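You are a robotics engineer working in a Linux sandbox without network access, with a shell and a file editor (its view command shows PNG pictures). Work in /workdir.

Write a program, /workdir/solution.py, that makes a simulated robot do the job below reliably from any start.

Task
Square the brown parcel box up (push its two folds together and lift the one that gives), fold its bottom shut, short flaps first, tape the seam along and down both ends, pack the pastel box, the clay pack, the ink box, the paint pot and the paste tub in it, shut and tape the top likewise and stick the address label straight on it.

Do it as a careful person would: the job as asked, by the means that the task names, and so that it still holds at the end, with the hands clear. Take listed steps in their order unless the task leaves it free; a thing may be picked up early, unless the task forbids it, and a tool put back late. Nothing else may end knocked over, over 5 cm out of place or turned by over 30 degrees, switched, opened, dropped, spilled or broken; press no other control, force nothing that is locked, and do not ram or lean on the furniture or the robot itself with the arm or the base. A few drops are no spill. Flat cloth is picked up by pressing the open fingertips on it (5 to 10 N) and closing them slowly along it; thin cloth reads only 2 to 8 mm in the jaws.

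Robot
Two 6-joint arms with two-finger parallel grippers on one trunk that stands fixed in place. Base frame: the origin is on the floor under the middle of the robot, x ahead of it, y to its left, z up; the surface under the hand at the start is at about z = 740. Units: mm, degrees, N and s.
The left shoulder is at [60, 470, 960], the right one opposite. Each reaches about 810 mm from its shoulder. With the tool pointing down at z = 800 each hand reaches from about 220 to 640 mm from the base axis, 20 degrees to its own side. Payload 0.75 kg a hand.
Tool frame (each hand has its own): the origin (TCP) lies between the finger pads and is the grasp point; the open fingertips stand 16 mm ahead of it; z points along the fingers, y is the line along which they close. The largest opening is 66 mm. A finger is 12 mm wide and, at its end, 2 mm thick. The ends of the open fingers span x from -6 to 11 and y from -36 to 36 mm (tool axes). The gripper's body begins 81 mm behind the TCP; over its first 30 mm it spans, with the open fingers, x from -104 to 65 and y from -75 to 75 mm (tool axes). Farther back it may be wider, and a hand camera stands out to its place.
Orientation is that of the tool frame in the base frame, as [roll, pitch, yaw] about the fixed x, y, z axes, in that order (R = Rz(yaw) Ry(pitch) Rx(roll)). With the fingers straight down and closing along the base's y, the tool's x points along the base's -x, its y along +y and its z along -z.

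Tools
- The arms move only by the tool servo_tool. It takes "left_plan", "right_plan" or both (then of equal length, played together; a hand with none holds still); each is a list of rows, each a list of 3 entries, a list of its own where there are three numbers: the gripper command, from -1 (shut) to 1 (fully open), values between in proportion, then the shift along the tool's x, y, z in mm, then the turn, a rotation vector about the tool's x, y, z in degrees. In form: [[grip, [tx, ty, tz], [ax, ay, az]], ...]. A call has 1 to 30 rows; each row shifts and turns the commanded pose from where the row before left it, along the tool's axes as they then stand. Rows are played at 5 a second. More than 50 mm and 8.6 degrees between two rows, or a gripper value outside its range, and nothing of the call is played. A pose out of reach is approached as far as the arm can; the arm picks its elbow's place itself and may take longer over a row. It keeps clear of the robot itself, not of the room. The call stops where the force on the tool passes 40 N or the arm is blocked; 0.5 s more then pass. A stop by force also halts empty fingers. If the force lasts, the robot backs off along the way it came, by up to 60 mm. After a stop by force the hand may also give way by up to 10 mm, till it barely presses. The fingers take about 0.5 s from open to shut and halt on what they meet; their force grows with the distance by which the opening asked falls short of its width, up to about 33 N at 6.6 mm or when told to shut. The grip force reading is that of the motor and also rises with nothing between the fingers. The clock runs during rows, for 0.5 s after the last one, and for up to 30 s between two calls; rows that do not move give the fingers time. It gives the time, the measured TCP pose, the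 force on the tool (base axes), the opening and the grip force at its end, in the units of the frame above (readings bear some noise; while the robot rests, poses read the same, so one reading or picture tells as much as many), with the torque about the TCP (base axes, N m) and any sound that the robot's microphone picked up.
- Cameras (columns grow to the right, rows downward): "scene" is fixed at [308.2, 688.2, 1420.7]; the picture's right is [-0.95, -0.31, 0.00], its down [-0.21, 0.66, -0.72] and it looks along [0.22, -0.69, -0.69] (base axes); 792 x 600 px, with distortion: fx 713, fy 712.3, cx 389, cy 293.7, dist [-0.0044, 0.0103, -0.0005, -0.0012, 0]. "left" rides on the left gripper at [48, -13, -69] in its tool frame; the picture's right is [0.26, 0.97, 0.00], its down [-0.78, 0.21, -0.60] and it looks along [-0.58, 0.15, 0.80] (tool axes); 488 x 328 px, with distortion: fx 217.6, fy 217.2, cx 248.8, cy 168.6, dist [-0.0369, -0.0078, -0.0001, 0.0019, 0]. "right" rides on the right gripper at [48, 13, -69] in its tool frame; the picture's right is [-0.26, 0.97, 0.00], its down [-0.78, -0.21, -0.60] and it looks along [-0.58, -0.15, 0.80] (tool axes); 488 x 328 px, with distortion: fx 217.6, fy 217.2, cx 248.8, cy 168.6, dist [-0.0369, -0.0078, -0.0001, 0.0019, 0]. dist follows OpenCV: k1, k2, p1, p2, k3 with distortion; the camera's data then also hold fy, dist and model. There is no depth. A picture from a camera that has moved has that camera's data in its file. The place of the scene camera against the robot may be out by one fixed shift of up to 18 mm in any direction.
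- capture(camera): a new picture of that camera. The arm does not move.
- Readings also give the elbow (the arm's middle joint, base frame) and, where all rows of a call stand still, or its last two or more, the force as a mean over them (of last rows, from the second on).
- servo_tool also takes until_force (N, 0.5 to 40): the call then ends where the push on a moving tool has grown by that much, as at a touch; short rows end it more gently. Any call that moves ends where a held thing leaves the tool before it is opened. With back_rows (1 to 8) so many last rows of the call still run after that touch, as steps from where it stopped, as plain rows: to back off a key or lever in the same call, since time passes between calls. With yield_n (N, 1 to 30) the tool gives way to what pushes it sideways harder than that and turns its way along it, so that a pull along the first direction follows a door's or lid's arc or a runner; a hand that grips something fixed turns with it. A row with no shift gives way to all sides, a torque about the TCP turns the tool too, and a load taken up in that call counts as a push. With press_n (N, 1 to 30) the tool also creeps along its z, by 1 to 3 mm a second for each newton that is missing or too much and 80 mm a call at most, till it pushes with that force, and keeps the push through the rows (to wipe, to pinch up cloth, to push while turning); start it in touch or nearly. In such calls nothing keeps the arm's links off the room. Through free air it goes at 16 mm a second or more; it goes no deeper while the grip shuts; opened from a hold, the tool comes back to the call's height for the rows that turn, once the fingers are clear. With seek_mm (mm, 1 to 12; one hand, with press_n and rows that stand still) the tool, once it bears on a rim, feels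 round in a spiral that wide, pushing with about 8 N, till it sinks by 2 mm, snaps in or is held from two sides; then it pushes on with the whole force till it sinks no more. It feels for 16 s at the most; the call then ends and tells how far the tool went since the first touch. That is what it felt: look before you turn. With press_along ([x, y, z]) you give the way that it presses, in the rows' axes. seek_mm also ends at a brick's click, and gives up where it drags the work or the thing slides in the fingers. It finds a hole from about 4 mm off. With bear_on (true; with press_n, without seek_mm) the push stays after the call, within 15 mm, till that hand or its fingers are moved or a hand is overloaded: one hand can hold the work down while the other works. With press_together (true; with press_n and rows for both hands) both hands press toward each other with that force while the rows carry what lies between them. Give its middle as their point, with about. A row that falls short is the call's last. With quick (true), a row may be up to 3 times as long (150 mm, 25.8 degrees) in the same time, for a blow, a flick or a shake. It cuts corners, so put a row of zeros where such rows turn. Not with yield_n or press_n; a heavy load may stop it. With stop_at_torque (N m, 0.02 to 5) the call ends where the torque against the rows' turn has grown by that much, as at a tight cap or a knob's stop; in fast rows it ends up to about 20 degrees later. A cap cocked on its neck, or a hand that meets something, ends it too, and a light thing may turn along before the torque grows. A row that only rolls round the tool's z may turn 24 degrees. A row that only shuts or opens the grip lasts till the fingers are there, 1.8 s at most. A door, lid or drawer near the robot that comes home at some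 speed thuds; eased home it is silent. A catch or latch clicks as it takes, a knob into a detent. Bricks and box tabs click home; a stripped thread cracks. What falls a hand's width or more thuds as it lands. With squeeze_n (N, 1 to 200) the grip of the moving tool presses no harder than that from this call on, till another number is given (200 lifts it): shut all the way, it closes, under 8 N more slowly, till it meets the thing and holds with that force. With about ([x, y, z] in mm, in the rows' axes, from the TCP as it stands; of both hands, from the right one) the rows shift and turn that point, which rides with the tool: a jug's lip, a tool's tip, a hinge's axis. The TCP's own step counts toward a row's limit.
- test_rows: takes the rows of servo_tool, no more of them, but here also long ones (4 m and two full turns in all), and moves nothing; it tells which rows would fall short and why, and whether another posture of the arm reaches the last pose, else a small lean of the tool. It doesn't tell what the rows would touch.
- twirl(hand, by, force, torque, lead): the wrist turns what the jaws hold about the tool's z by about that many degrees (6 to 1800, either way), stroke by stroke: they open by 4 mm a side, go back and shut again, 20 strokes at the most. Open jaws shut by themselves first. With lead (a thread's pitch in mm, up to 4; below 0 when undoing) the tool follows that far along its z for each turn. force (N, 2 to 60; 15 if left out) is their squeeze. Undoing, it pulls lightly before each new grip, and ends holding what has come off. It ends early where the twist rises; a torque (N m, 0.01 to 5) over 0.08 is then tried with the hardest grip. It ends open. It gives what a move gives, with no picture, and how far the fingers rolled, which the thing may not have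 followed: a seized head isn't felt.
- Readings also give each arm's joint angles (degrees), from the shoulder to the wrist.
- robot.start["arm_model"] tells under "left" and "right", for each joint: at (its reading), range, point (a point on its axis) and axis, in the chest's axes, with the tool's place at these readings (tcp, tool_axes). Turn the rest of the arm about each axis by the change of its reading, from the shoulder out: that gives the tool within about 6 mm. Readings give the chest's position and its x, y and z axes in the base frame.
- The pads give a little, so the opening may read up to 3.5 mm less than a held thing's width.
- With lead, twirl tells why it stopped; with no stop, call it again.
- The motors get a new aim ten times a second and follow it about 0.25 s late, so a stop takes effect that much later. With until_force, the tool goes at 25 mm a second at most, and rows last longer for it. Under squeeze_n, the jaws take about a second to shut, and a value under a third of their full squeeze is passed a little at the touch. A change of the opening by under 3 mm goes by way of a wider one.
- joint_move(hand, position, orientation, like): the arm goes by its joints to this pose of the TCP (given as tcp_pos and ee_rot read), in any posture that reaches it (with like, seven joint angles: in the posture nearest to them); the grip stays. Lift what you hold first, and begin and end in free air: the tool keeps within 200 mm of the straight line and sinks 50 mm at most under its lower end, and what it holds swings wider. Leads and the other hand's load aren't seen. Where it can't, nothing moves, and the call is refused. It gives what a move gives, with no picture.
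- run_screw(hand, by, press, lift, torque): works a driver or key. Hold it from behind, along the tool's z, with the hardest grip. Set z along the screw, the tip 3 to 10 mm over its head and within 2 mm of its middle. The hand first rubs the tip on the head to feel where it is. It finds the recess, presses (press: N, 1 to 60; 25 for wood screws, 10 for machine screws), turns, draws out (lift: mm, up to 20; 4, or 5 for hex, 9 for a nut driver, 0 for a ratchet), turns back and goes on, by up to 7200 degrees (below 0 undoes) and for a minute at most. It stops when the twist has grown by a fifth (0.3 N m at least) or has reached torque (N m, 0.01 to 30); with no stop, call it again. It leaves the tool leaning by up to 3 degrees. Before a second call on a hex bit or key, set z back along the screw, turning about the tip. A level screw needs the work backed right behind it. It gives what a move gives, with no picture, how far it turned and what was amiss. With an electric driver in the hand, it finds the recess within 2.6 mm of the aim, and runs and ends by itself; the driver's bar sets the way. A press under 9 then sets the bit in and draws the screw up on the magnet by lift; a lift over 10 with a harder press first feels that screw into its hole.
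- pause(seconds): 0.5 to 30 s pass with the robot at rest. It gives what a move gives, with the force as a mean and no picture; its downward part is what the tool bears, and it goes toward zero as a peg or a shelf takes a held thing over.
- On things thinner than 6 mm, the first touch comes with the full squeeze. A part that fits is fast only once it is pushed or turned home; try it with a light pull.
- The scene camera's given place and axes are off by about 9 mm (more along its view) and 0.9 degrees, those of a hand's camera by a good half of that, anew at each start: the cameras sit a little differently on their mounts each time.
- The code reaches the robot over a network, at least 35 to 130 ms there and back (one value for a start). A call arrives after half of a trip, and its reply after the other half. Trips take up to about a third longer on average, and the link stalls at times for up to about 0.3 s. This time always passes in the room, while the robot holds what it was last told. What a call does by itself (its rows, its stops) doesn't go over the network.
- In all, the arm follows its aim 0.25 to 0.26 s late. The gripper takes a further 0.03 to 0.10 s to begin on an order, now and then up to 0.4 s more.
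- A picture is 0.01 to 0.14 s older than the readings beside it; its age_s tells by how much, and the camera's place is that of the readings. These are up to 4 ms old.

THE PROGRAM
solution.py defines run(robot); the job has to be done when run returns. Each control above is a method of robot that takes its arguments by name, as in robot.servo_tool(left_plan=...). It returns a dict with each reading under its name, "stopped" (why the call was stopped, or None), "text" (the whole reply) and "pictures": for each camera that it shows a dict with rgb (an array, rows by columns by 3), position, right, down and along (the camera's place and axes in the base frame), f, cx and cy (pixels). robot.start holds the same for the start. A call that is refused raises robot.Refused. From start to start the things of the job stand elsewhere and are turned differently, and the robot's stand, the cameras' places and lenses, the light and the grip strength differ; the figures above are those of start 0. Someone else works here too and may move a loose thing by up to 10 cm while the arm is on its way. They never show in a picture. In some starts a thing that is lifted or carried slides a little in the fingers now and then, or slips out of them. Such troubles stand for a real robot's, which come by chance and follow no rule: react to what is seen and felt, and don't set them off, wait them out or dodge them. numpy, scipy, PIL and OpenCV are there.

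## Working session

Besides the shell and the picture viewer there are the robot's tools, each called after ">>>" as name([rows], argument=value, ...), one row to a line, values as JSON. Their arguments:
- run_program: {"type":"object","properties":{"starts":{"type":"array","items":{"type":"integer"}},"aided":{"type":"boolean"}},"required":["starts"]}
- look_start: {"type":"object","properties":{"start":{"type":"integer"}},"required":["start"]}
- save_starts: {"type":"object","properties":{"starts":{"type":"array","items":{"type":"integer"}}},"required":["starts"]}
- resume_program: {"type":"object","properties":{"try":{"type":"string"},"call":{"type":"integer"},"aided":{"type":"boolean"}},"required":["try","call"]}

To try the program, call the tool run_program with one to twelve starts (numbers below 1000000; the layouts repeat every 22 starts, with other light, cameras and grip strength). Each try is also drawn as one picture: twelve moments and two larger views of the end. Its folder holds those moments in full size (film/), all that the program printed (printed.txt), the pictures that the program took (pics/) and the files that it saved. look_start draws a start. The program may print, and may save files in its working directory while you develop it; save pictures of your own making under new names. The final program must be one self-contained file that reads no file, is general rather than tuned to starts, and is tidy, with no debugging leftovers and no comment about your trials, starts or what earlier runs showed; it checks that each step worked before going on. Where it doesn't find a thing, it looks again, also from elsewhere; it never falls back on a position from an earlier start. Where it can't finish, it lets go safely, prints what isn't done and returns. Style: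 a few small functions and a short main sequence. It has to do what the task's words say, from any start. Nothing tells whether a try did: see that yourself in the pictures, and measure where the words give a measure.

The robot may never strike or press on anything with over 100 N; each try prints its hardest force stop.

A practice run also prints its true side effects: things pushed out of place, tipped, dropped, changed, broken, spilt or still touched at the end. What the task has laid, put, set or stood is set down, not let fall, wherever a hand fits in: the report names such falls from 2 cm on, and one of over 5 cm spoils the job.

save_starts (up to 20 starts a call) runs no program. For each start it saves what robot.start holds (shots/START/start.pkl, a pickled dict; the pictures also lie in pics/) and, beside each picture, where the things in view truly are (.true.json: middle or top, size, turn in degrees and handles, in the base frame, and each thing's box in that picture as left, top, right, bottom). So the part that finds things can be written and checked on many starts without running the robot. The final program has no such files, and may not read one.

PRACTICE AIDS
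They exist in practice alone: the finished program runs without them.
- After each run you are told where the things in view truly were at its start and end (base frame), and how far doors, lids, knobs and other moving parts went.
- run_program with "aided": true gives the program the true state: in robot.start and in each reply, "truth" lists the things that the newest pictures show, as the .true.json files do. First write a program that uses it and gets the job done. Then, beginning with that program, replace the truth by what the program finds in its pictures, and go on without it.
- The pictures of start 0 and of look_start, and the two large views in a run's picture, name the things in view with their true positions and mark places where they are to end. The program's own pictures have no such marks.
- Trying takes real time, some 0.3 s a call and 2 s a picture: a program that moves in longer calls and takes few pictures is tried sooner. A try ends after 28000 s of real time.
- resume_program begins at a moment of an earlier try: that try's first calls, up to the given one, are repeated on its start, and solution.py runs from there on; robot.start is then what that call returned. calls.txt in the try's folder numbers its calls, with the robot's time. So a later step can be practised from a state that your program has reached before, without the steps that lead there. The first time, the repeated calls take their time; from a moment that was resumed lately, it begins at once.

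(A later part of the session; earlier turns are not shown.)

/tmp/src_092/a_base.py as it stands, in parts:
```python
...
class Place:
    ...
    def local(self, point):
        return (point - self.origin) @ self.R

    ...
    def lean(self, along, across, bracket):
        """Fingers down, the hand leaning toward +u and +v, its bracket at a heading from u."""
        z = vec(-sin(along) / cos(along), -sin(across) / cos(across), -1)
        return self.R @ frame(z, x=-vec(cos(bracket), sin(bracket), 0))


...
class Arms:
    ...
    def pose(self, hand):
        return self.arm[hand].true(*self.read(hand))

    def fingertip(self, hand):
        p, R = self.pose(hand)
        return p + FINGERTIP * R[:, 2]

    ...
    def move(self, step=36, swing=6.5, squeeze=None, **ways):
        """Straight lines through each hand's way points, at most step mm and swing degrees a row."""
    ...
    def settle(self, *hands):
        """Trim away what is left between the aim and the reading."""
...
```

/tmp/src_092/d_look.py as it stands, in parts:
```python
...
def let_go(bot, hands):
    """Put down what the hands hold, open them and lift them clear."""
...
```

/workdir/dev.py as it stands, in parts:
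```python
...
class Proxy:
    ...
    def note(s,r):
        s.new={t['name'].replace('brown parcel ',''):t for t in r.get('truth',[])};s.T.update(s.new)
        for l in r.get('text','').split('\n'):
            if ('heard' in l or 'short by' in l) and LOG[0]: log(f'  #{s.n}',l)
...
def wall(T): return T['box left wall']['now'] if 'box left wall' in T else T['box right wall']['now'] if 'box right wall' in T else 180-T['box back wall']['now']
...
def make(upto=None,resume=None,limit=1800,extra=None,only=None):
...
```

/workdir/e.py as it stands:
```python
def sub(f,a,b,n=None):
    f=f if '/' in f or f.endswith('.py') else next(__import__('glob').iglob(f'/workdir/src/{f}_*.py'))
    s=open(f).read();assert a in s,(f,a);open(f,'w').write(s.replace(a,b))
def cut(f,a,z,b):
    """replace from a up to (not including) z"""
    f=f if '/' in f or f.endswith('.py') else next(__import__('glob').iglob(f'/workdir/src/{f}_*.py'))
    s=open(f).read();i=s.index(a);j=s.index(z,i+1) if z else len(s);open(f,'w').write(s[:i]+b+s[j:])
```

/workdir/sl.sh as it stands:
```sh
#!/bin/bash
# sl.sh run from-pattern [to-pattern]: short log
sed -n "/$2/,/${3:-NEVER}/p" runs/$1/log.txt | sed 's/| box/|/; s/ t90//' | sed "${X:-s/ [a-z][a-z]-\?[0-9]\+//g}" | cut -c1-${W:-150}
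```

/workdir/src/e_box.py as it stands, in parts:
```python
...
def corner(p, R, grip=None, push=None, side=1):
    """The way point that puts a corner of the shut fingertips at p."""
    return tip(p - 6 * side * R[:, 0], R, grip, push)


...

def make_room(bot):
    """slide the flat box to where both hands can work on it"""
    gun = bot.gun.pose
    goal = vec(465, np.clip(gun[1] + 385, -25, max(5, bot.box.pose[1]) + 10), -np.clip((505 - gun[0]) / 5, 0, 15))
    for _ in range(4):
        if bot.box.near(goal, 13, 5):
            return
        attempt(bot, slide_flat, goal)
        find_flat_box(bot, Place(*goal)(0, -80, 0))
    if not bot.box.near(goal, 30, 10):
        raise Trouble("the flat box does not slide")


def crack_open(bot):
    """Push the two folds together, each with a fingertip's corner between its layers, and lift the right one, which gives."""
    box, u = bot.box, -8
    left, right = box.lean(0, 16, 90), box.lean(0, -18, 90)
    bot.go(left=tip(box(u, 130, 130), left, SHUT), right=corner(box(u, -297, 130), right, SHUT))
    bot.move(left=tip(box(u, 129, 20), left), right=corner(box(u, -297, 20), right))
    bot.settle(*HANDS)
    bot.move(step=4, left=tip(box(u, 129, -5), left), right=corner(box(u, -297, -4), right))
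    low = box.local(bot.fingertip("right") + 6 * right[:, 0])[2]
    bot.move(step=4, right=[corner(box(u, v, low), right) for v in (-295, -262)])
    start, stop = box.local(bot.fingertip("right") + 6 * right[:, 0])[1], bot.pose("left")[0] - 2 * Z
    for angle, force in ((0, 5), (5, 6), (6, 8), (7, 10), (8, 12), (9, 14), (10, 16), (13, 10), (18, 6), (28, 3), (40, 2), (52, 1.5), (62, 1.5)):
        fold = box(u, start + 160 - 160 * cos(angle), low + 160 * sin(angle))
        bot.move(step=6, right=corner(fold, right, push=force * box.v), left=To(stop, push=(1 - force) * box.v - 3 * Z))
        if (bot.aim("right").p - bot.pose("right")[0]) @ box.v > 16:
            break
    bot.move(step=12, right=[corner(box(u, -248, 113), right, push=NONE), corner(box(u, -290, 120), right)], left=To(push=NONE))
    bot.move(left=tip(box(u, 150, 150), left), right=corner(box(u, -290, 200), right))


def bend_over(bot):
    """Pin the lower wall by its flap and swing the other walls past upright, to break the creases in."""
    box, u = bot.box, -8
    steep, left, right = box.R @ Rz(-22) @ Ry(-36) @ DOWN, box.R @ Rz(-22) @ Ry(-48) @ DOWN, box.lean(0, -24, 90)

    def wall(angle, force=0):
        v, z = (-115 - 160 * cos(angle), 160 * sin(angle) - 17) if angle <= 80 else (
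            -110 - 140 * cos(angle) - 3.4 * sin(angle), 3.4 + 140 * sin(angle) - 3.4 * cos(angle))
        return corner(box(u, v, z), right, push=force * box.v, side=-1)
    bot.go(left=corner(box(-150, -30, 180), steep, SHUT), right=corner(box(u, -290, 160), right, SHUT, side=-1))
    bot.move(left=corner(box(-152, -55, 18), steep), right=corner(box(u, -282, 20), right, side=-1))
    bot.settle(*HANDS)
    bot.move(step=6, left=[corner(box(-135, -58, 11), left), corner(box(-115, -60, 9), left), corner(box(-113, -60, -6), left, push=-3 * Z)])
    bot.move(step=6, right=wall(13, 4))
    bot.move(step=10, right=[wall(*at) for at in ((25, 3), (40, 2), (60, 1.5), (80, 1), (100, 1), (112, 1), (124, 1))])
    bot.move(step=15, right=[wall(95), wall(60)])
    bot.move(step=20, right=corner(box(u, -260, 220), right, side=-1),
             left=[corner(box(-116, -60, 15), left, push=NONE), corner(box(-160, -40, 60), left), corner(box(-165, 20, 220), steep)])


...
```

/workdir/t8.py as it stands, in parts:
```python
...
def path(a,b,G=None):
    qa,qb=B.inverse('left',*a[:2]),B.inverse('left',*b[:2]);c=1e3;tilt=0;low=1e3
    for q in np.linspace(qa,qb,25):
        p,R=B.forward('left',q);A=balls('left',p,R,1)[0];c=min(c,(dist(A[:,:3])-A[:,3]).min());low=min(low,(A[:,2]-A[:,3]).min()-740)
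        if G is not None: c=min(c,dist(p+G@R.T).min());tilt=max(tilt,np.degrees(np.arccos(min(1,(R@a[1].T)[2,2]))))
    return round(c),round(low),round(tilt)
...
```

```bash
cd /workdir; for n in 57 61; do X='s/zz//' W=170 ./sl.sh 093_start$n 'crack_open:7' | egrep 'crack_open' | head -10 | cut -d' ' -f2,4-; done; grep -h 'crack_open:14' runs/092_start48/log.txt | head -2 | cut -c1-170; grep -B3 -m1 PRINT runs/093_start36/log.txt | cut -c1-200; for d in runs/08[5-9]_start* runs/09[012]_start*; do n=$(grep -c 'crack_open:7 t' $d/log.txt); [ $n -gt 0 ] && echo -n "${d#runs/0}:$n " | sed s/_start/./; done
```

```text
crack_open:7 l:[458 125 742] e[0 1 7] F[-9 8 14] w0 r:[448 -298 744] e[-1 -2 6] F[-14 -7 26] w0 |[467 -7 742] y-92 t0
crack_open:9 r:[457 -278 743] e[8 -16 -1] F[-6 -8 10] w0 |[467 -2 742] y-92 t0
crack_open:13 r:[451 -271 744] e[1 6 0] F[4 -4 -2] w0 l:[460 125 742] e[2 0 2] F[7 0 1] w0 |[467 4 742] y-93 t0
crack_open:13 r:[448 -270 758] e[-1 6 0] F[3 -6 -4] w0 l:[460 125 743] e[2 0 3] F[5 4 0] w0 |[466 4 746] y-93 t2
crack_open:13 r:[450 -270 762] e[0 6 2] F[4 -9 -3] w0 l:[459 125 743] e[2 0 3] F[5 6 0] w0 |[466 4 747] y-93 t3
crack_open:13 r:[449 -270 764] e[0 5 0] F[2 -13 -3] w0 l:[460 125 743] e[2 0 3] F[4 13 5] w0 |[466 4 748] y-93 t3
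crack_open:13 r:[450 -270 767] e[0 5 0] F[2 -17 -2] w0 l:[460 125 743] e[2 0 3] F[0 17 0] w0 |[467 4 749] y-93 t4
crack_open:13 r:[451 -268 771] e[1 6 2] F[0 -19 -3] w0 l:[461 126 743] e[3 1 3] F[0 20 -2] w0 |[468 5 750] y-93 t4
crack_open:13 -267 774] e[3 7 2] F[0 -23 -2] w0 l:[462 127 743] e[4 2 3] F[0 23 -2] w0 |[470 6 751] y-93 t5
crack_open:13 -266 781] e[4 6 1] F[0 -12 -3] w0 l:[462 127 743] e[4 3 2] F[6 8 2] w0 |[470 7 753] y-93 t6
crack_open:7 l:[484 102 738] e[-3 0 3] F[-6 5 6] w0 r:[385 -303 743] e[2 2 5] F[-11 -6 19] w0
crack_open:9 r:[394 -275 744] e[2 -4 0] F[-5 -4 1] w0
crack_open:13 r:[392 -274 744] e[2 1 0] F[2 -6 -3] w0 l:[491 106 738] e[1 1 2] F[-5 10 6] w0
crack_open:13 r:[392 -273 757] e[2 1 0] F[0 -9 -5] w0 l:[492 106 738] e[1 1 2] F[-1 10 5] w0
crack_open:13 r:[392 -273 759] e[1 1 -1] F[0 -12 -4] w0 l:[492 105 738] e[1 1 2] F[-3 14 5] w0
crack_open:13 r:[392 -272 762] e[1 1 -1] F[-4 -14 -3] w0 l:[493 106 738] e[2 1 2] F[4 16 4] w0
crack_open:13 r:[393 -271 765] e[2 1 -1] F[-4 -18 -4] w0 l:[494 106 738] e[4 1 2] F[5 18 3] w0
crack_open:13 r:[394 -271 768] e[0 0 0] F[-1 -2 0] w0 l:[496 106 738] e[0 0 0] F[0 0 2] w0
Trouble('stopped row 1 (left hand): the arm was blocked (hand on something outside); the commanded pose is now the measured one') ['<lambda>:3' 'crack_open:939' 'm
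#47 crack_open:14 t84 r:[461 -293 749] e[3 2 2] F[-4 -12 1] w0 l:[462 99 740] e[7 -1 8] F[-3 13 18] w0 | box[471 -20 742] y-90 t0
#48 crack_open:14 t86 r:[460 -292 761] e[2 2 3] F[0 -17 -2] w0 l:[465 99 741] e[10 -1 8] F[0 18 21] w0 | box[472 -20 742] y-91 t0 lw7
#23 slide_flat:6 t45 l:[400 -54 759] e[1 0 2] F[1 0 1] w0 r:[463 -327 785] e[10 4 22] F[-10 -3 34] w0
 TEXT [('left_joint angles' [57.4 53.1 0.0 62.5 -1.8 43.2 111.7]) ('right_joint angles' [13.8 25.7 0.0 107.1 14.4 40.6 -83.2])]
#24 slide_flat:7 t46 l:[400 -53 756] e[0 0 0] F[-2 1 0] w0 r:[465 -327 786] e[0 0 0] F[0 1 1] w0
 PRINT Letting go to look again: stopped in row 1 (right hand): the force on the tool passed its limit at 40 N (the readings are from after the stop); the commanded pose is now the measured one.
86.1:1 86.13:1 86.16:1 86.4:1 86.6:1 86.8:1 86.9:1 88.1:1 88.13:1 88.16:2 88.3:1 88.8:1 88.9:1 89.13:1 89.3:1 89.9:1 91.44:1 91.46:1 91.48:1 91.49:1 91.51:1 91.53:1 91.54:1 91.56:1 91.58:1 91.59:1 91.61:1 91.64:1 92.45:1 92.47:1 92.48:1 92.51:1 92.52:1 92.53:1 92.54:1 92.57:6 92.58:5 92.61:4 92.62:1 92.64:1 grep: runs/087_start0/log.txt: No such file or directory
bash: [: -gt: unary operator expected
```

```bash
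cd /workdir; cat > /tmp/p.py <<'E'
from e import *
cut('e','def crack_open','def bend_over','''def crack_open(bot, height=4.5):
    """Push the two folds together, each with a fingertip's corner between its layers, and lift the right one, which gives."""
    box, u = bot.box, -8
    left, right = box.lean(0, 13, 90), box.lean(0, -22, 90)
    bot.go(left=tip(box(u, 130, 130), left, SHUT), right=corner(box(u, -296, 130), right, SHUT))
    bot.move(left=tip(box(u, 129, 20), left), right=corner(box(u, -296, 20), right))
    bot.settle(*HANDS)
    bot.move(step=4, left=tip(box(u, 129, -7), left), right=corner(box(u, -296, -4), right))
    low = box.local(bot.fingertip("right") + 6 * right[:, 0])[2] + height
    bot.move(step=4, right=[corner(box(u, v, low + 2), right) for v in (-298, -288)])
    sag = low + 2 - box.local(bot.fingertip("right") + 6 * right[:, 0])[2]
    bot.move(step=4, right=[corner(box(u, v, low + sag), right) for v in (-286, -258)])
    start, stop = box.local(bot.fingertip("right") + 6 * right[:, 0])[1], bot.pose("left")[0] - 3 * Z
    bot.note("height", sag, box.local(bot.fingertip("right") + 6 * right[:, 0])[2] - low + height)
    for angle, force in ((1, 4), (3, 5), (4, 6), (5, 7), (6, 8), (7, 9), (8, 10), (9, 11.5), (13, 10), (18, 6), (28, 3), (40, 2), (52, 1.5), (62, 1.5)):
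        fold = box(u, start + 160 - 160 * cos(angle), low + 160 * sin(angle))
        bot.move(step=6, right=corner(fold, right, push=force * box.v), left=To(stop, push=(1 - force) * box.v - 3 * Z))
        if (bot.aim("right").p - bot.pose("right")[0]) @ box.v > 16:
            break
    bot.move(step=12, right=[corner(box(u, -248, 113), right, push=NONE), corner(box(u, -290, 120), right)], left=To(push=NONE))
    bot.move(left=tip(box(u, 150, 150), left), right=corner(box(u, -290, 200), right))


''')
E
PYTHONPATH=. python3 /tmp/p.py; NOMALLOC=1 python3 dry.py 14 2>&1 | cut -c1-120 | head; cat > solution.py <<'E'
import sys;sys.path.insert(0,'/workdir')
import dev,inspect
B=dev.B
s=inspect.getsource(B.crack_open)
s=s[:s.index('        if (bot.aim')].replace(', (13, 10), (18, 6), (28, 3), (40, 2), (52, 1.5), (62, 1.5)','').replace('height=4.5','height,ll').replace('0, 13, 90','0, ll, 90')+'''        if WALL(bot) > 2.8: break
    bot.note("RESULT", ll, height, force, WALL(bot))
    bot.move(step=6, right=[corner(box(u, start, low + 3), right, push=NONE), corner(box(u, -296, 30), right)], left=To(push=NONE))
    bot.move(step=6, left=[tip(box(u, 129, 3), left), tip(box(u, 114, 3), left), tip(box(u, 130, 30), left)])
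'''
s=s.replace('    bot.go(','    if bot.aim("left").p[2] > 850: bot.go(')
B.WALL=lambda b:dev.wall(b.robot.new)
exec(compile(s,'build','exec'),B.__dict__)
def extra(b):
    for ll,h in ((13,4.5),(10,4.5),(16,4.5),(13,3),(13,6),(10,3),(16,6),(13,7.5),(7,4.5)):
        try: B.crack_open(b,h,ll)
        except B.Trouble: B.let_go(b,B.HANDS)
run=dev.make(upto='make_room',extra=extra,limit=700)
E
```

```text
-- 14
DONE 8s
sim s 786.9
```

>>> run_program(starts=[57,58,61,62], aided=true)

```text
start 57: the program ran to its end; ended at 234 s after 148 calls; force stops 0; side effects: none; picture: runs/094_start57/film.png
truly, at the start (base frame, mm): brown parcel box middle [465.0, -25.0, 742.0], turned -90.0 degrees; pastel box middle [453.0, 247.0, 757.0], turned 123.0 degrees; brown parcel box inside top [425.0, -25.0, 823.0], turned -90.0 degrees; clay pack middle [544.0, 252.0, 760.0], turned 123.0 degrees; ink box middle [614.0, 291.0, 773.0], turned 123.0 degrees; paint pot middle [488.0, 341.0, 769.0], turned -147.0 degrees; paste tub middle [563.0, 371.0, 764.0], turned -147.0 degrees; address label middle [679.0, -180.0, 815.0], turned -90.0 degrees; brown parcel box front bottom flap middle [379.0, -25.0, 742.0], turned to 0.0 degrees (shut 90.0, open 0.0); brown parcel box back bottom flap middle [379.0, -185.0, 751.0], turned to 0.0 degrees (shut 90.0, open 0.0); brown parcel box left bottom flap middle [383.0, 5.0, 748.0], turned to 0.0 degrees (shut 90.0, open 0.0); goods tray middle [520.0, 290.0, 745.0], turned 123.0 degrees; brown parcel box left wall middle [465.0, 5.0, 748.0], turned to 2.0 degrees (shut 90.0, open 0.0); brown parcel box back wall middle [465.0, -185.0, 751.0], turned to 178.0 degrees (shut 90.0, open 0.0); brown parcel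 box left top flap middle [547.0, 5.0, 748.0], turned to 0.0 degrees (shut 90.0, open 0.0); brown parcel box front top flap middle [551.0, -25.0, 742.0], turned to 0.0 degrees (shut 90.0, open 0.0)
truly, at the end (base frame, mm): brown parcel box middle [456.0, -41.0, 742.0], turned -82.0 degrees; pastel box middle [452.0, 247.0, 757.0], turned 122.0 degrees; brown parcel box inside top [417.0, -46.0, 823.0], turned -82.0 degrees; clay pack middle [544.0, 252.0, 760.0], turned 122.0 degrees; ink box middle [614.0, 291.0, 773.0], turned 122.0 degrees; paint pot middle [488.0, 341.0, 769.0], turned -148.0 degrees; paste tub middle [563.0, 371.0, 764.0], turned -148.0 degrees; address label middle [679.0, -180.0, 815.0], turned -90.0 degrees; brown parcel box right bottom flap middle [400.0, -240.0, 745.0], turned to 0.2 degrees (shut 90.0, open 0.0); brown parcel box right wall middle [482.0, -229.0, 745.0], turned to 2.0 degrees (shut 90.0, open 0.0); brown parcel box back bottom flap middle [392.0, -211.0, 751.0], turned to 0.0 degrees (shut 90.0, open 0.0); brown parcel box back wall middle [478.0, -199.0, 751.0], turned to 178.0 degrees (shut 90.0, open 0.0); red tape gun middle [496.0, -390.0, 769.0], turned 0.0 degrees; brown parcel box left wall middle [452.0, -11.0, 748.0], turned to 2.0 degrees (shut 90.0, open 0.0); brown parcel box left top flap middle [534.0, 0.0, 748.0], turned to 0.0 degrees (shut 90.0, open 0.0); brown parcel box right top flap middle [564.0, -218.0, 745.0], turned to 0.0 degrees (shut 90.0, open 0.0)
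truly, parts that move: brown parcel box front bottom flap turns from 90 (shut) to 0 (open) degrees: 0 at the start, 0 to 0.1 on the way, 0 at the end; brown parcel box back bottom flap turns from 90 (shut) to 0 (open) degrees: 0 at the start, 0 to 0 on the way, 0 at the end; brown parcel box left bottom flap turns from 90 (shut) to 0 (open) degrees: 0 at the start, 0 to 0.3 on the way, 0.3 at the end; brown parcel box left wall turns from 90 (shut) to 0 (open) degrees: 2 at the start, 2 to 8.1 on the way, 2 at the end; brown parcel box back wall turns from 90 (shut) to 0 (open) degrees: 178 at the start, 171.9 to 178 on the way, 178 at the end; brown parcel box left top flap turns from 90 (shut) to 0 (open) degrees: 0 at the start, 0 to 0 on the way, 0 at the end; brown parcel box front top flap turns from 90 (shut) to 0 (open) degrees: 0 at the start, 0 to 0.1 on the way, 0.1 at the end; brown parcel box back top flap turns from 90 (shut) to 0 (open) degrees: 0 at the start, 0 to 0 on the way, 0 at the end
DONE 350s

start 58: the program ran to its end; ended at 239 s after 162 calls; force stops 0; side effects: none; picture: runs/094_start58/film.png
truly, at the start (base frame, mm): brown parcel box middle [465.0, 25.0, 742.0], turned -90.0 degrees; pastel box middle [519.0, 267.0, 757.0], turned 114.0 degrees; brown parcel box inside top [425.0, 25.0, 823.0], turned -90.0 degrees; clay pack middle [610.0, 259.0, 760.0], turned 114.0 degrees; ink box middle [685.0, 287.0, 773.0], turned 114.0 degrees; paint pot middle [568.0, 355.0, 769.0], turned -156.0 degrees; paste tub middle [647.0, 374.0, 764.0], turned -156.0 degrees; address label middle [679.0, -130.0, 815.0], turned -90.0 degrees; brown parcel box back bottom flap middle [379.0, -135.0, 751.0], turned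 to 0.0 degrees (shut 90.0, open 0.0); brown parcel box front bottom flap middle [379.0, 25.0, 742.0], turned to 0.0 degrees (shut 90.0, open 0.0); brown parcel box left bottom flap middle [383.0, 55.0, 748.0], turned to 0.0 degrees (shut 90.0, open 0.0); brown parcel box back wall middle [465.0, -135.0, 751.0], turned to 178.0 degrees (shut 90.0, open 0.0); brown parcel box left wall middle [465.0, 55.0, 748.0], turned to 2.0 degrees (shut 90.0, open 0.0); brown parcel box back top flap middle [551.0, -135.0, 751.0], turned to 0.0 degrees (shut 90.0, open 0.0); brown parcel box front top flap middle [551.0, 25.0, 742.0], turned to 0.0 degrees (shut 90.0, open 0.0); brown parcel box left top flap middle [547.0, 55.0, 748.0], turned to 0.0 degrees (shut 90.0, open 0.0)
truly, at the end (base frame, mm): pastel box middle [519.0, 267.0, 757.0], turned 114.0 degrees; brown parcel box inside top [420.0, -10.0, 823.0], turned -77.0 degrees; clay pack middle [610.0, 259.0, 760.0], turned 114.0 degrees; ink box middle [685.0, 287.0, 773.0], turned 114.0 degrees; paint pot middle [568.0, 355.0, 769.0], turned -156.0 degrees; paste tub middle [647.0, 374.0, 764.0], turned -156.0 degrees; address label middle [679.0, -130.0, 815.0], turned -90.0 degrees; brown parcel box right bottom flap middle [420.0, -205.0, 745.0], turned to 0.2 degrees (shut 90.0, open 0.0); red tape gun middle [498.0, -340.0, 769.0], turned -1.0 degrees; brown parcel box right wall middle [500.0, -187.0, 745.0], turned to 2.0 degrees (shut 90.0, open 0.0); brown parcel box back bottom flap middle [409.0, -176.0, 751.0], turned to 0.0 degrees (shut 90.0, open 0.0); brown parcel box back wall middle [494.0, -157.0, 751.0], turned to 178.0 degrees (shut 90.0, open 0.0); brown parcel box left wall middle [452.0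, 28.0, 748.0], turned to 2.0 degrees (shut 90.0, open 0.0); brown parcel box left top flap middle [532.0, 46.0, 748.0], turned to 0.0 degrees (shut 90.0, open 0.0); brown parcel box left bottom flap middle [372.0, 10.0, 748.0], turned to 0.0 degrees (shut 90.0, open 0.0); brown parcel box front top flap middle [543.0, 17.0, 742.0], turned to 0.0 degrees (shut 90.0, open 0.0)
truly, parts that move: brown parcel box back bottom flap turns from 90 (shut) to 0 (open) degrees: 0 at the start, 0 to 0 on the way, 0 at the end; brown parcel box front bottom flap turns from 90 (shut) to 0 (open) degrees: 0 at the start, 0 to 0 on the way, 0 at the end; brown parcel box left bottom flap turns from 90 (shut) to 0 (open) degrees: 0 at the start, 0 to 0 on the way, 0 at the end; brown parcel box back wall turns from 90 (shut) to 0 (open) degrees: 178 at the start, 178 to 178 on the way, 178 at the end; brown parcel box left wall turns from 90 (shut) to 0 (open) degrees: 2 at the start, 2 to 2 on the way, 2 at the end; brown parcel box back top flap turns from 90 (shut) to 0 (open) degrees: 0 at the start, 0 to 0 on the way, 0 at the end; brown parcel box front top flap turns from 90 (shut) to 0 (open) degrees: 0 at the start, 0 to 0 on the way, 0 at the end; brown parcel box left top flap turns from 90 (shut) to 0 (open) degrees: 0 at the start, 0 to 0 on the way, 0 at the end
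DONE 350s

start 61: the program ran to its end; ended at 242 s after 162 calls; force stops 2, the hardest at 44 N; side effects: none; picture: runs/094_start61/film.png
truly, at the start (base frame, mm): brown parcel box middle [421.0, -75.0, 742.0], turned -108.0 degrees; pastel box middle [516.0, 298.0, 757.0], turned -80.0 degrees; brown parcel box inside top [384.0, -63.0, 823.0], turned -108.0 degrees; clay pack middle [429.0, 328.0, 760.0], turned -80.0 degrees; ink box middle [349.0, 320.0, 773.0], turned -80.0 degrees; paint pot middle [447.0, 225.0, 769.0], turned 10.0 degrees; paste tub middle [366.0, 226.0, 764.0], turned 10.0 degrees; address label middle [623.0, -315.0, 815.0], turned -120.0 degrees; brown parcel box back bottom flap middle [290.0, -201.0, 751.0], turned to 0.0 degrees (shut 90.0, open 0.0); brown parcel box front bottom flap middle [339.0, -48.0, 742.0], turned to 0.0 degrees (shut 90.0, open 0.0); brown parcel box left bottom flap middle [352.0, -21.0, 748.0], turned to 0.0 degrees (shut 90.0, open 0.0); brown parcel box back wall middle [372.0, -227.0, 751.0], turned to 178.0 degrees (shut 90.0, open 0.0); goods tray middle [437.0, 284.0, 745.0], turned -80.0 degrees; brown parcel box left wall middle [431.0, -46.0, 748.0], turned to 2.0 degrees (shut 90.0, open 0.0); brown parcel box right bottom flap middle [284.0, -230.0, 745.0], turned to -0.0 degrees (shut 90.0, open 0.0); brown parcel box right wall middle [363.0, -256.0, 745.0], turned to 2.0 degrees (shut 90.0, open 0.0)
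truly, at the end (base frame, mm): pastel box middle [516.0, 298.0, 757.0], turned -80.0 degrees; brown parcel box inside top [479.0, 33.0, 823.0], turned -103.0 degrees; clay pack middle [429.0, 328.0, 760.0], turned -80.0 degrees; ink box middle [349.0, 320.0, 773.0], turned -80.0 degrees; paint pot middle [447.0, 225.0, 769.0], turned 10.0 degrees; paste tub middle [366.0, 226.0, 764.0], turned 10.0 degrees; address label middle [623.0, -315.0, 815.0], turned -120.0 degrees; brown parcel box left bottom flap middle [444.0, 71.0, 748.0], turned to 0.1 degrees (shut 90.0, open 0.0); brown parcel box left wall middle [524.0, 53.0, 748.0], turned to 2.0 degrees (shut 90.0, open 0.0); brown parcel box front bottom flap middle [433.0, 43.0, 742.0], turned to 0.1 degrees (shut 90.0, open 0.0); brown parcel box left top flap middle [604.0, 36.0, 748.0], turned to 0.0 degrees (shut 90.0, open 0.0); brown parcel box front top flap middle [602.0, 5.0, 742.0], turned to 0.0 degrees (shut 90.0, open 0.0); brown parcel box right bottom flap middle [396.0, -144.0, 745.0], turned to 0.0 degrees (shut 90.0, open 0.0); brown parcel box right wall middle [476.0, -162.0, 745.0], turned to 2.0 degrees (shut 90.0, open 0.0); goods tray middle [437.0, 284.0, 745.0], turned -80.0 degrees; red tape gun middle [439.0, -495.0, 769.0], turned -1.0 degrees
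truly, parts that move: brown parcel box back bottom flap turns from 90 (shut) to 0 (open) degrees: 0 at the start, 0 to 0.1 on the way, 0.1 at the end; brown parcel box front bottom flap turns from 90 (shut) to 0 (open) degrees: 0 at the start, 0 to 0.1 on the way, 0.1 at the end; brown parcel box left bottom flap turns from 90 (shut) to 0 (open) degrees: 0 at the start, 0 to 0.3 on the way, 0.1 at the end; brown parcel box back wall turns from 90 (shut) to 0 (open) degrees: 178 at the start, 175 to 178 on the way, 178 at the end; brown parcel box left wall turns from 90 (shut) to 0 (open) degrees: 2 at the start, 2 to 5 on the way, 2 at the end; brown parcel box right bottom flap turns from 90 (shut) to 0 (open) degrees: -0 at the start, -0 to -0 on the way, 0 at the end; brown parcel box right wall turns from 90 (shut) to 0 (open) degrees: 2 at the start, 2 to 5 on the way, 2 at the end; brown parcel box right top flap turns from 90 (shut) to 0 (open) degrees: -0 at the start, -0 to -0 on the way, 0 at the end
DONE 376s

start 62: the program ran to its end; ended at 249 s after 156 calls; force stops 0; side effects: none; picture: runs/094_start62/film.png
truly, at the start (base frame, mm): brown parcel box middle [451.0, -59.0, 742.0], turned -93.0 degrees; pastel box middle [621.0, 242.0, 757.0], turned -120.0 degrees; brown parcel box inside top [412.0, -56.0, 823.0], turned -93.0 degrees; clay pack middle [575.0, 321.0, 760.0], turned -120.0 degrees; ink box middle [508.0, 365.0, 773.0], turned -120.0 degrees; paint pot middle [522.0, 230.0, 769.0], turned -30.0 degrees; paste tub middle [460.0, 283.0, 764.0], turned -30.0 degrees; address label middle [694.0, -255.0, 815.0], turned -102.0 degrees; brown parcel box front bottom flap middle [365.0, -54.0, 742.0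], turned to 0.0 degrees (shut 90.0, open 0.0); brown parcel box left bottom flap middle [371.0, -24.0, 748.0], turned to 0.0 degrees (shut 90.0, open 0.0); brown parcel box back bottom flap middle [356.0, -213.0, 751.0], turned to 0.0 degrees (shut 90.0, open 0.0); brown parcel box left wall middle [453.0, -29.0, 748.0], turned to 2.0 degrees (shut 90.0, open 0.0); brown parcel box back wall middle [442.0, -218.0, 751.0], turned to 178.0 degrees (shut 90.0, open 0.0); goods tray middle [552.0, 282.0, 745.0], turned -120.0 degrees; brown parcel box left top flap middle [535.0, -34.0, 748.0], turned to 0.0 degrees (shut 90.0, open 0.0); brown parcel box front top flap middle [538.0, -64.0, 742.0], turned to 0.0 degrees (shut 90.0, open 0.0)
truly, at the end (base frame, mm): brown parcel box middle [450.0, -53.0, 742.0], turned -86.0 degrees; pastel box middle [621.0, 242.0, 757.0], turned -120.0 degrees; brown parcel box inside top [410.0, -56.0, 823.0], turned -86.0 degrees; clay pack middle [575.0, 321.0, 760.0], turned -120.0 degrees; ink box middle [508.0, 365.0, 773.0], turned -120.0 degrees; paint pot middle [522.0, 230.0, 769.0], turned -30.0 degrees; paste tub middle [460.0, 283.0, 764.0], turned -30.0 degrees; address label middle [694.0, -255.0, 815.0], turned -102.0 degrees; brown parcel box right wall middle [464.0, -243.0, 745.0], turned to 2.0 degrees (shut 90.0, open 0.0); brown parcel box right bottom flap middle [382.0, -249.0, 745.0], turned to 0.1 degrees (shut 90.0, open 0.0); brown parcel box back wall middle [462.0, -213.0, 751.0], turned to 178.0 degrees (shut 90.0, open 0.0); brown parcel box back bottom flap middle [376.0, -219.0, 751.0], turned to 0.0 degrees (shut 90.0, open 0.0); brown parcel box left wall middle [447.0, -23.0, 748.0], turned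 to 2.0 degrees (shut 90.0, open 0.0); brown parcel box right top flap middle [547.0, -236.0, 745.0], turned to 0.0 degrees (shut 90.0, open 0.0); brown parcel box left top flap middle [529.0, -17.0, 748.0], turned to 0.0 degrees (shut 90.0, open 0.0); brown parcel box back top flap middle [548.0, -206.0, 751.0], turned to 0.0 degrees (shut 90.0, open 0.0)
truly, parts that move: brown parcel box front bottom flap turns from 90 (shut) to 0 (open) degrees: 0 at the start, 0 to 0.1 on the way, 0.1 at the end; brown parcel box left bottom flap turns from 90 (shut) to 0 (open) degrees: 0 at the start, 0 to 0.3 on the way, 0.3 at the end; brown parcel box back bottom flap turns from 90 (shut) to 0 (open) degrees: 0 at the start, 0 to 0 on the way, 0 at the end; brown parcel box left wall turns from 90 (shut) to 0 (open) degrees: 2 at the start, 2 to 6.3 on the way, 2 at the end; brown parcel box back wall turns from 90 (shut) to 0 (open) degrees: 178 at the start, 173.7 to 178 on the way, 178 at the end; brown parcel box left top flap turns from 90 (shut) to 0 (open) degrees: 0 at the start, 0 to 0 on the way, 0 at the end; brown parcel box front top flap turns from 90 (shut) to 0 (open) degrees: 0 at the start, 0 to 0 on the way, 0 at the end; brown parcel box back top flap turns from 90 (shut) to 0 (open) degrees: 0 at the start, 0 to 0 on the way, 0 at the end
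DONE 362s
```

```bash
cd /workdir; for n in 57 58 61 62; do echo $n; grep NOTE runs/094_start$n/log.txt | awk '/height/{h=sprintf("sag %.1f h %.1f",$3,$4)} /RESULT/{print "  lean",$3,"aim",$4,h,"force",$5,"wall",$6}'; done
```

```text
57
  lean 13 aim 4.5 sag 2.9 h 5.6 force 6 wall 5.5
  lean 10 aim 4.5 sag -0.9 h 4.3 force 6 wall 6.6
  lean 16 aim 4.5 sag 0.5 h 4.8 force 5 wall 3.9
  lean 13 aim 3 sag 0.7 h 3.7 force 5 wall 3.0
  lean 13 aim 6 sag 0.1 h 4.2 force 7 wall 7.5
  lean 10 aim 3 sag -1.3 h 0.9 force 7 wall 8.1
  lean 16 aim 6 sag -0.5 h 4.7 force 6 wall 5.3
  lean 13 aim 7.5 sag 0.5 h 9.3 force 11.5 wall 2.0
  lean 7 aim 4.5 sag 0.4 h 4.2 force 11.5 wall 2.0
58
  lean 13 aim 4.5 sag 0.0 h 4.0 force 11.5 wall 2.0
  lean 10 aim 4.5 sag 0.2 h 5.4 force 11.5 wall 2.0
  lean 16 aim 4.5 sag -1.1 h 5.6 force 11.5 wall 2.0
  lean 13 aim 3 sag 0.7 h 5.0 force 11.5 wall 2.0
  lean 13 aim 6 sag -1.0 h 6.1 force 11.5 wall 2.0
  lean 10 aim 3 sag 1.3 h 4.3 force 11.5 wall 2.0
  lean 16 aim 6 sag 0.2 h 6.3 force 11.5 wall 2.0
  lean 13 aim 7.5 sag -0.8 h 7.3 force 11.5 wall 2.0
  lean 7 aim 4.5 sag -1.2 h 5.3 force 11.5 wall 2.0
61
  lean 13 aim 4.5 sag -1.2 h 3.8 force 6 wall 4.3
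  lean 10 aim 4.5 sag -2.0 h 2.1 force 6 wall 5.0
  lean 13 aim 3 sag -0.7 h 2.1 force 11.5 wall 2.0
  lean 13 aim 6 sag -0.5 h 5.6 force 11.5 wall 2.0
  lean 10 aim 3 sag 0.0 h 4.5 force 11.5 wall 2.0
  lean 13 aim 7.5 sag -1.0 h 7.7 force 11.5 wall 2.0
  lean 7 aim 4.5 sag -0.9 h 5.1 force 11.5 wall 2.0
62
  lean 13 aim 4.5 sag 0.7 h 5.1 force 5 wall 4.6
  lean 10 aim 4.5 sag 0.4 h 5.0 force 6 wall 6.3
  lean 16 aim 4.5 sag -0.8 h 4.2 force 5 wall 3.3
  lean 13 aim 3 sag -3.6 h 1.9 force 6 wall 5.9
  lean 13 aim 6 sag -0.5 h 7.2 force 11.5 wall 2.0
  lean 10 aim 3 sag -0.7 h 3.4 force 7 wall 4.6
  lean 16 aim 6 sag 1.7 h 7.4 force 11.5 wall 2.0
  lean 13 aim 7.5 sag 0.0 h 8.0 force 11.5 wall 2.0
  lean 7 aim 4.5 sag -1.2 h 5.5 force 11.5 wall 2.0
```

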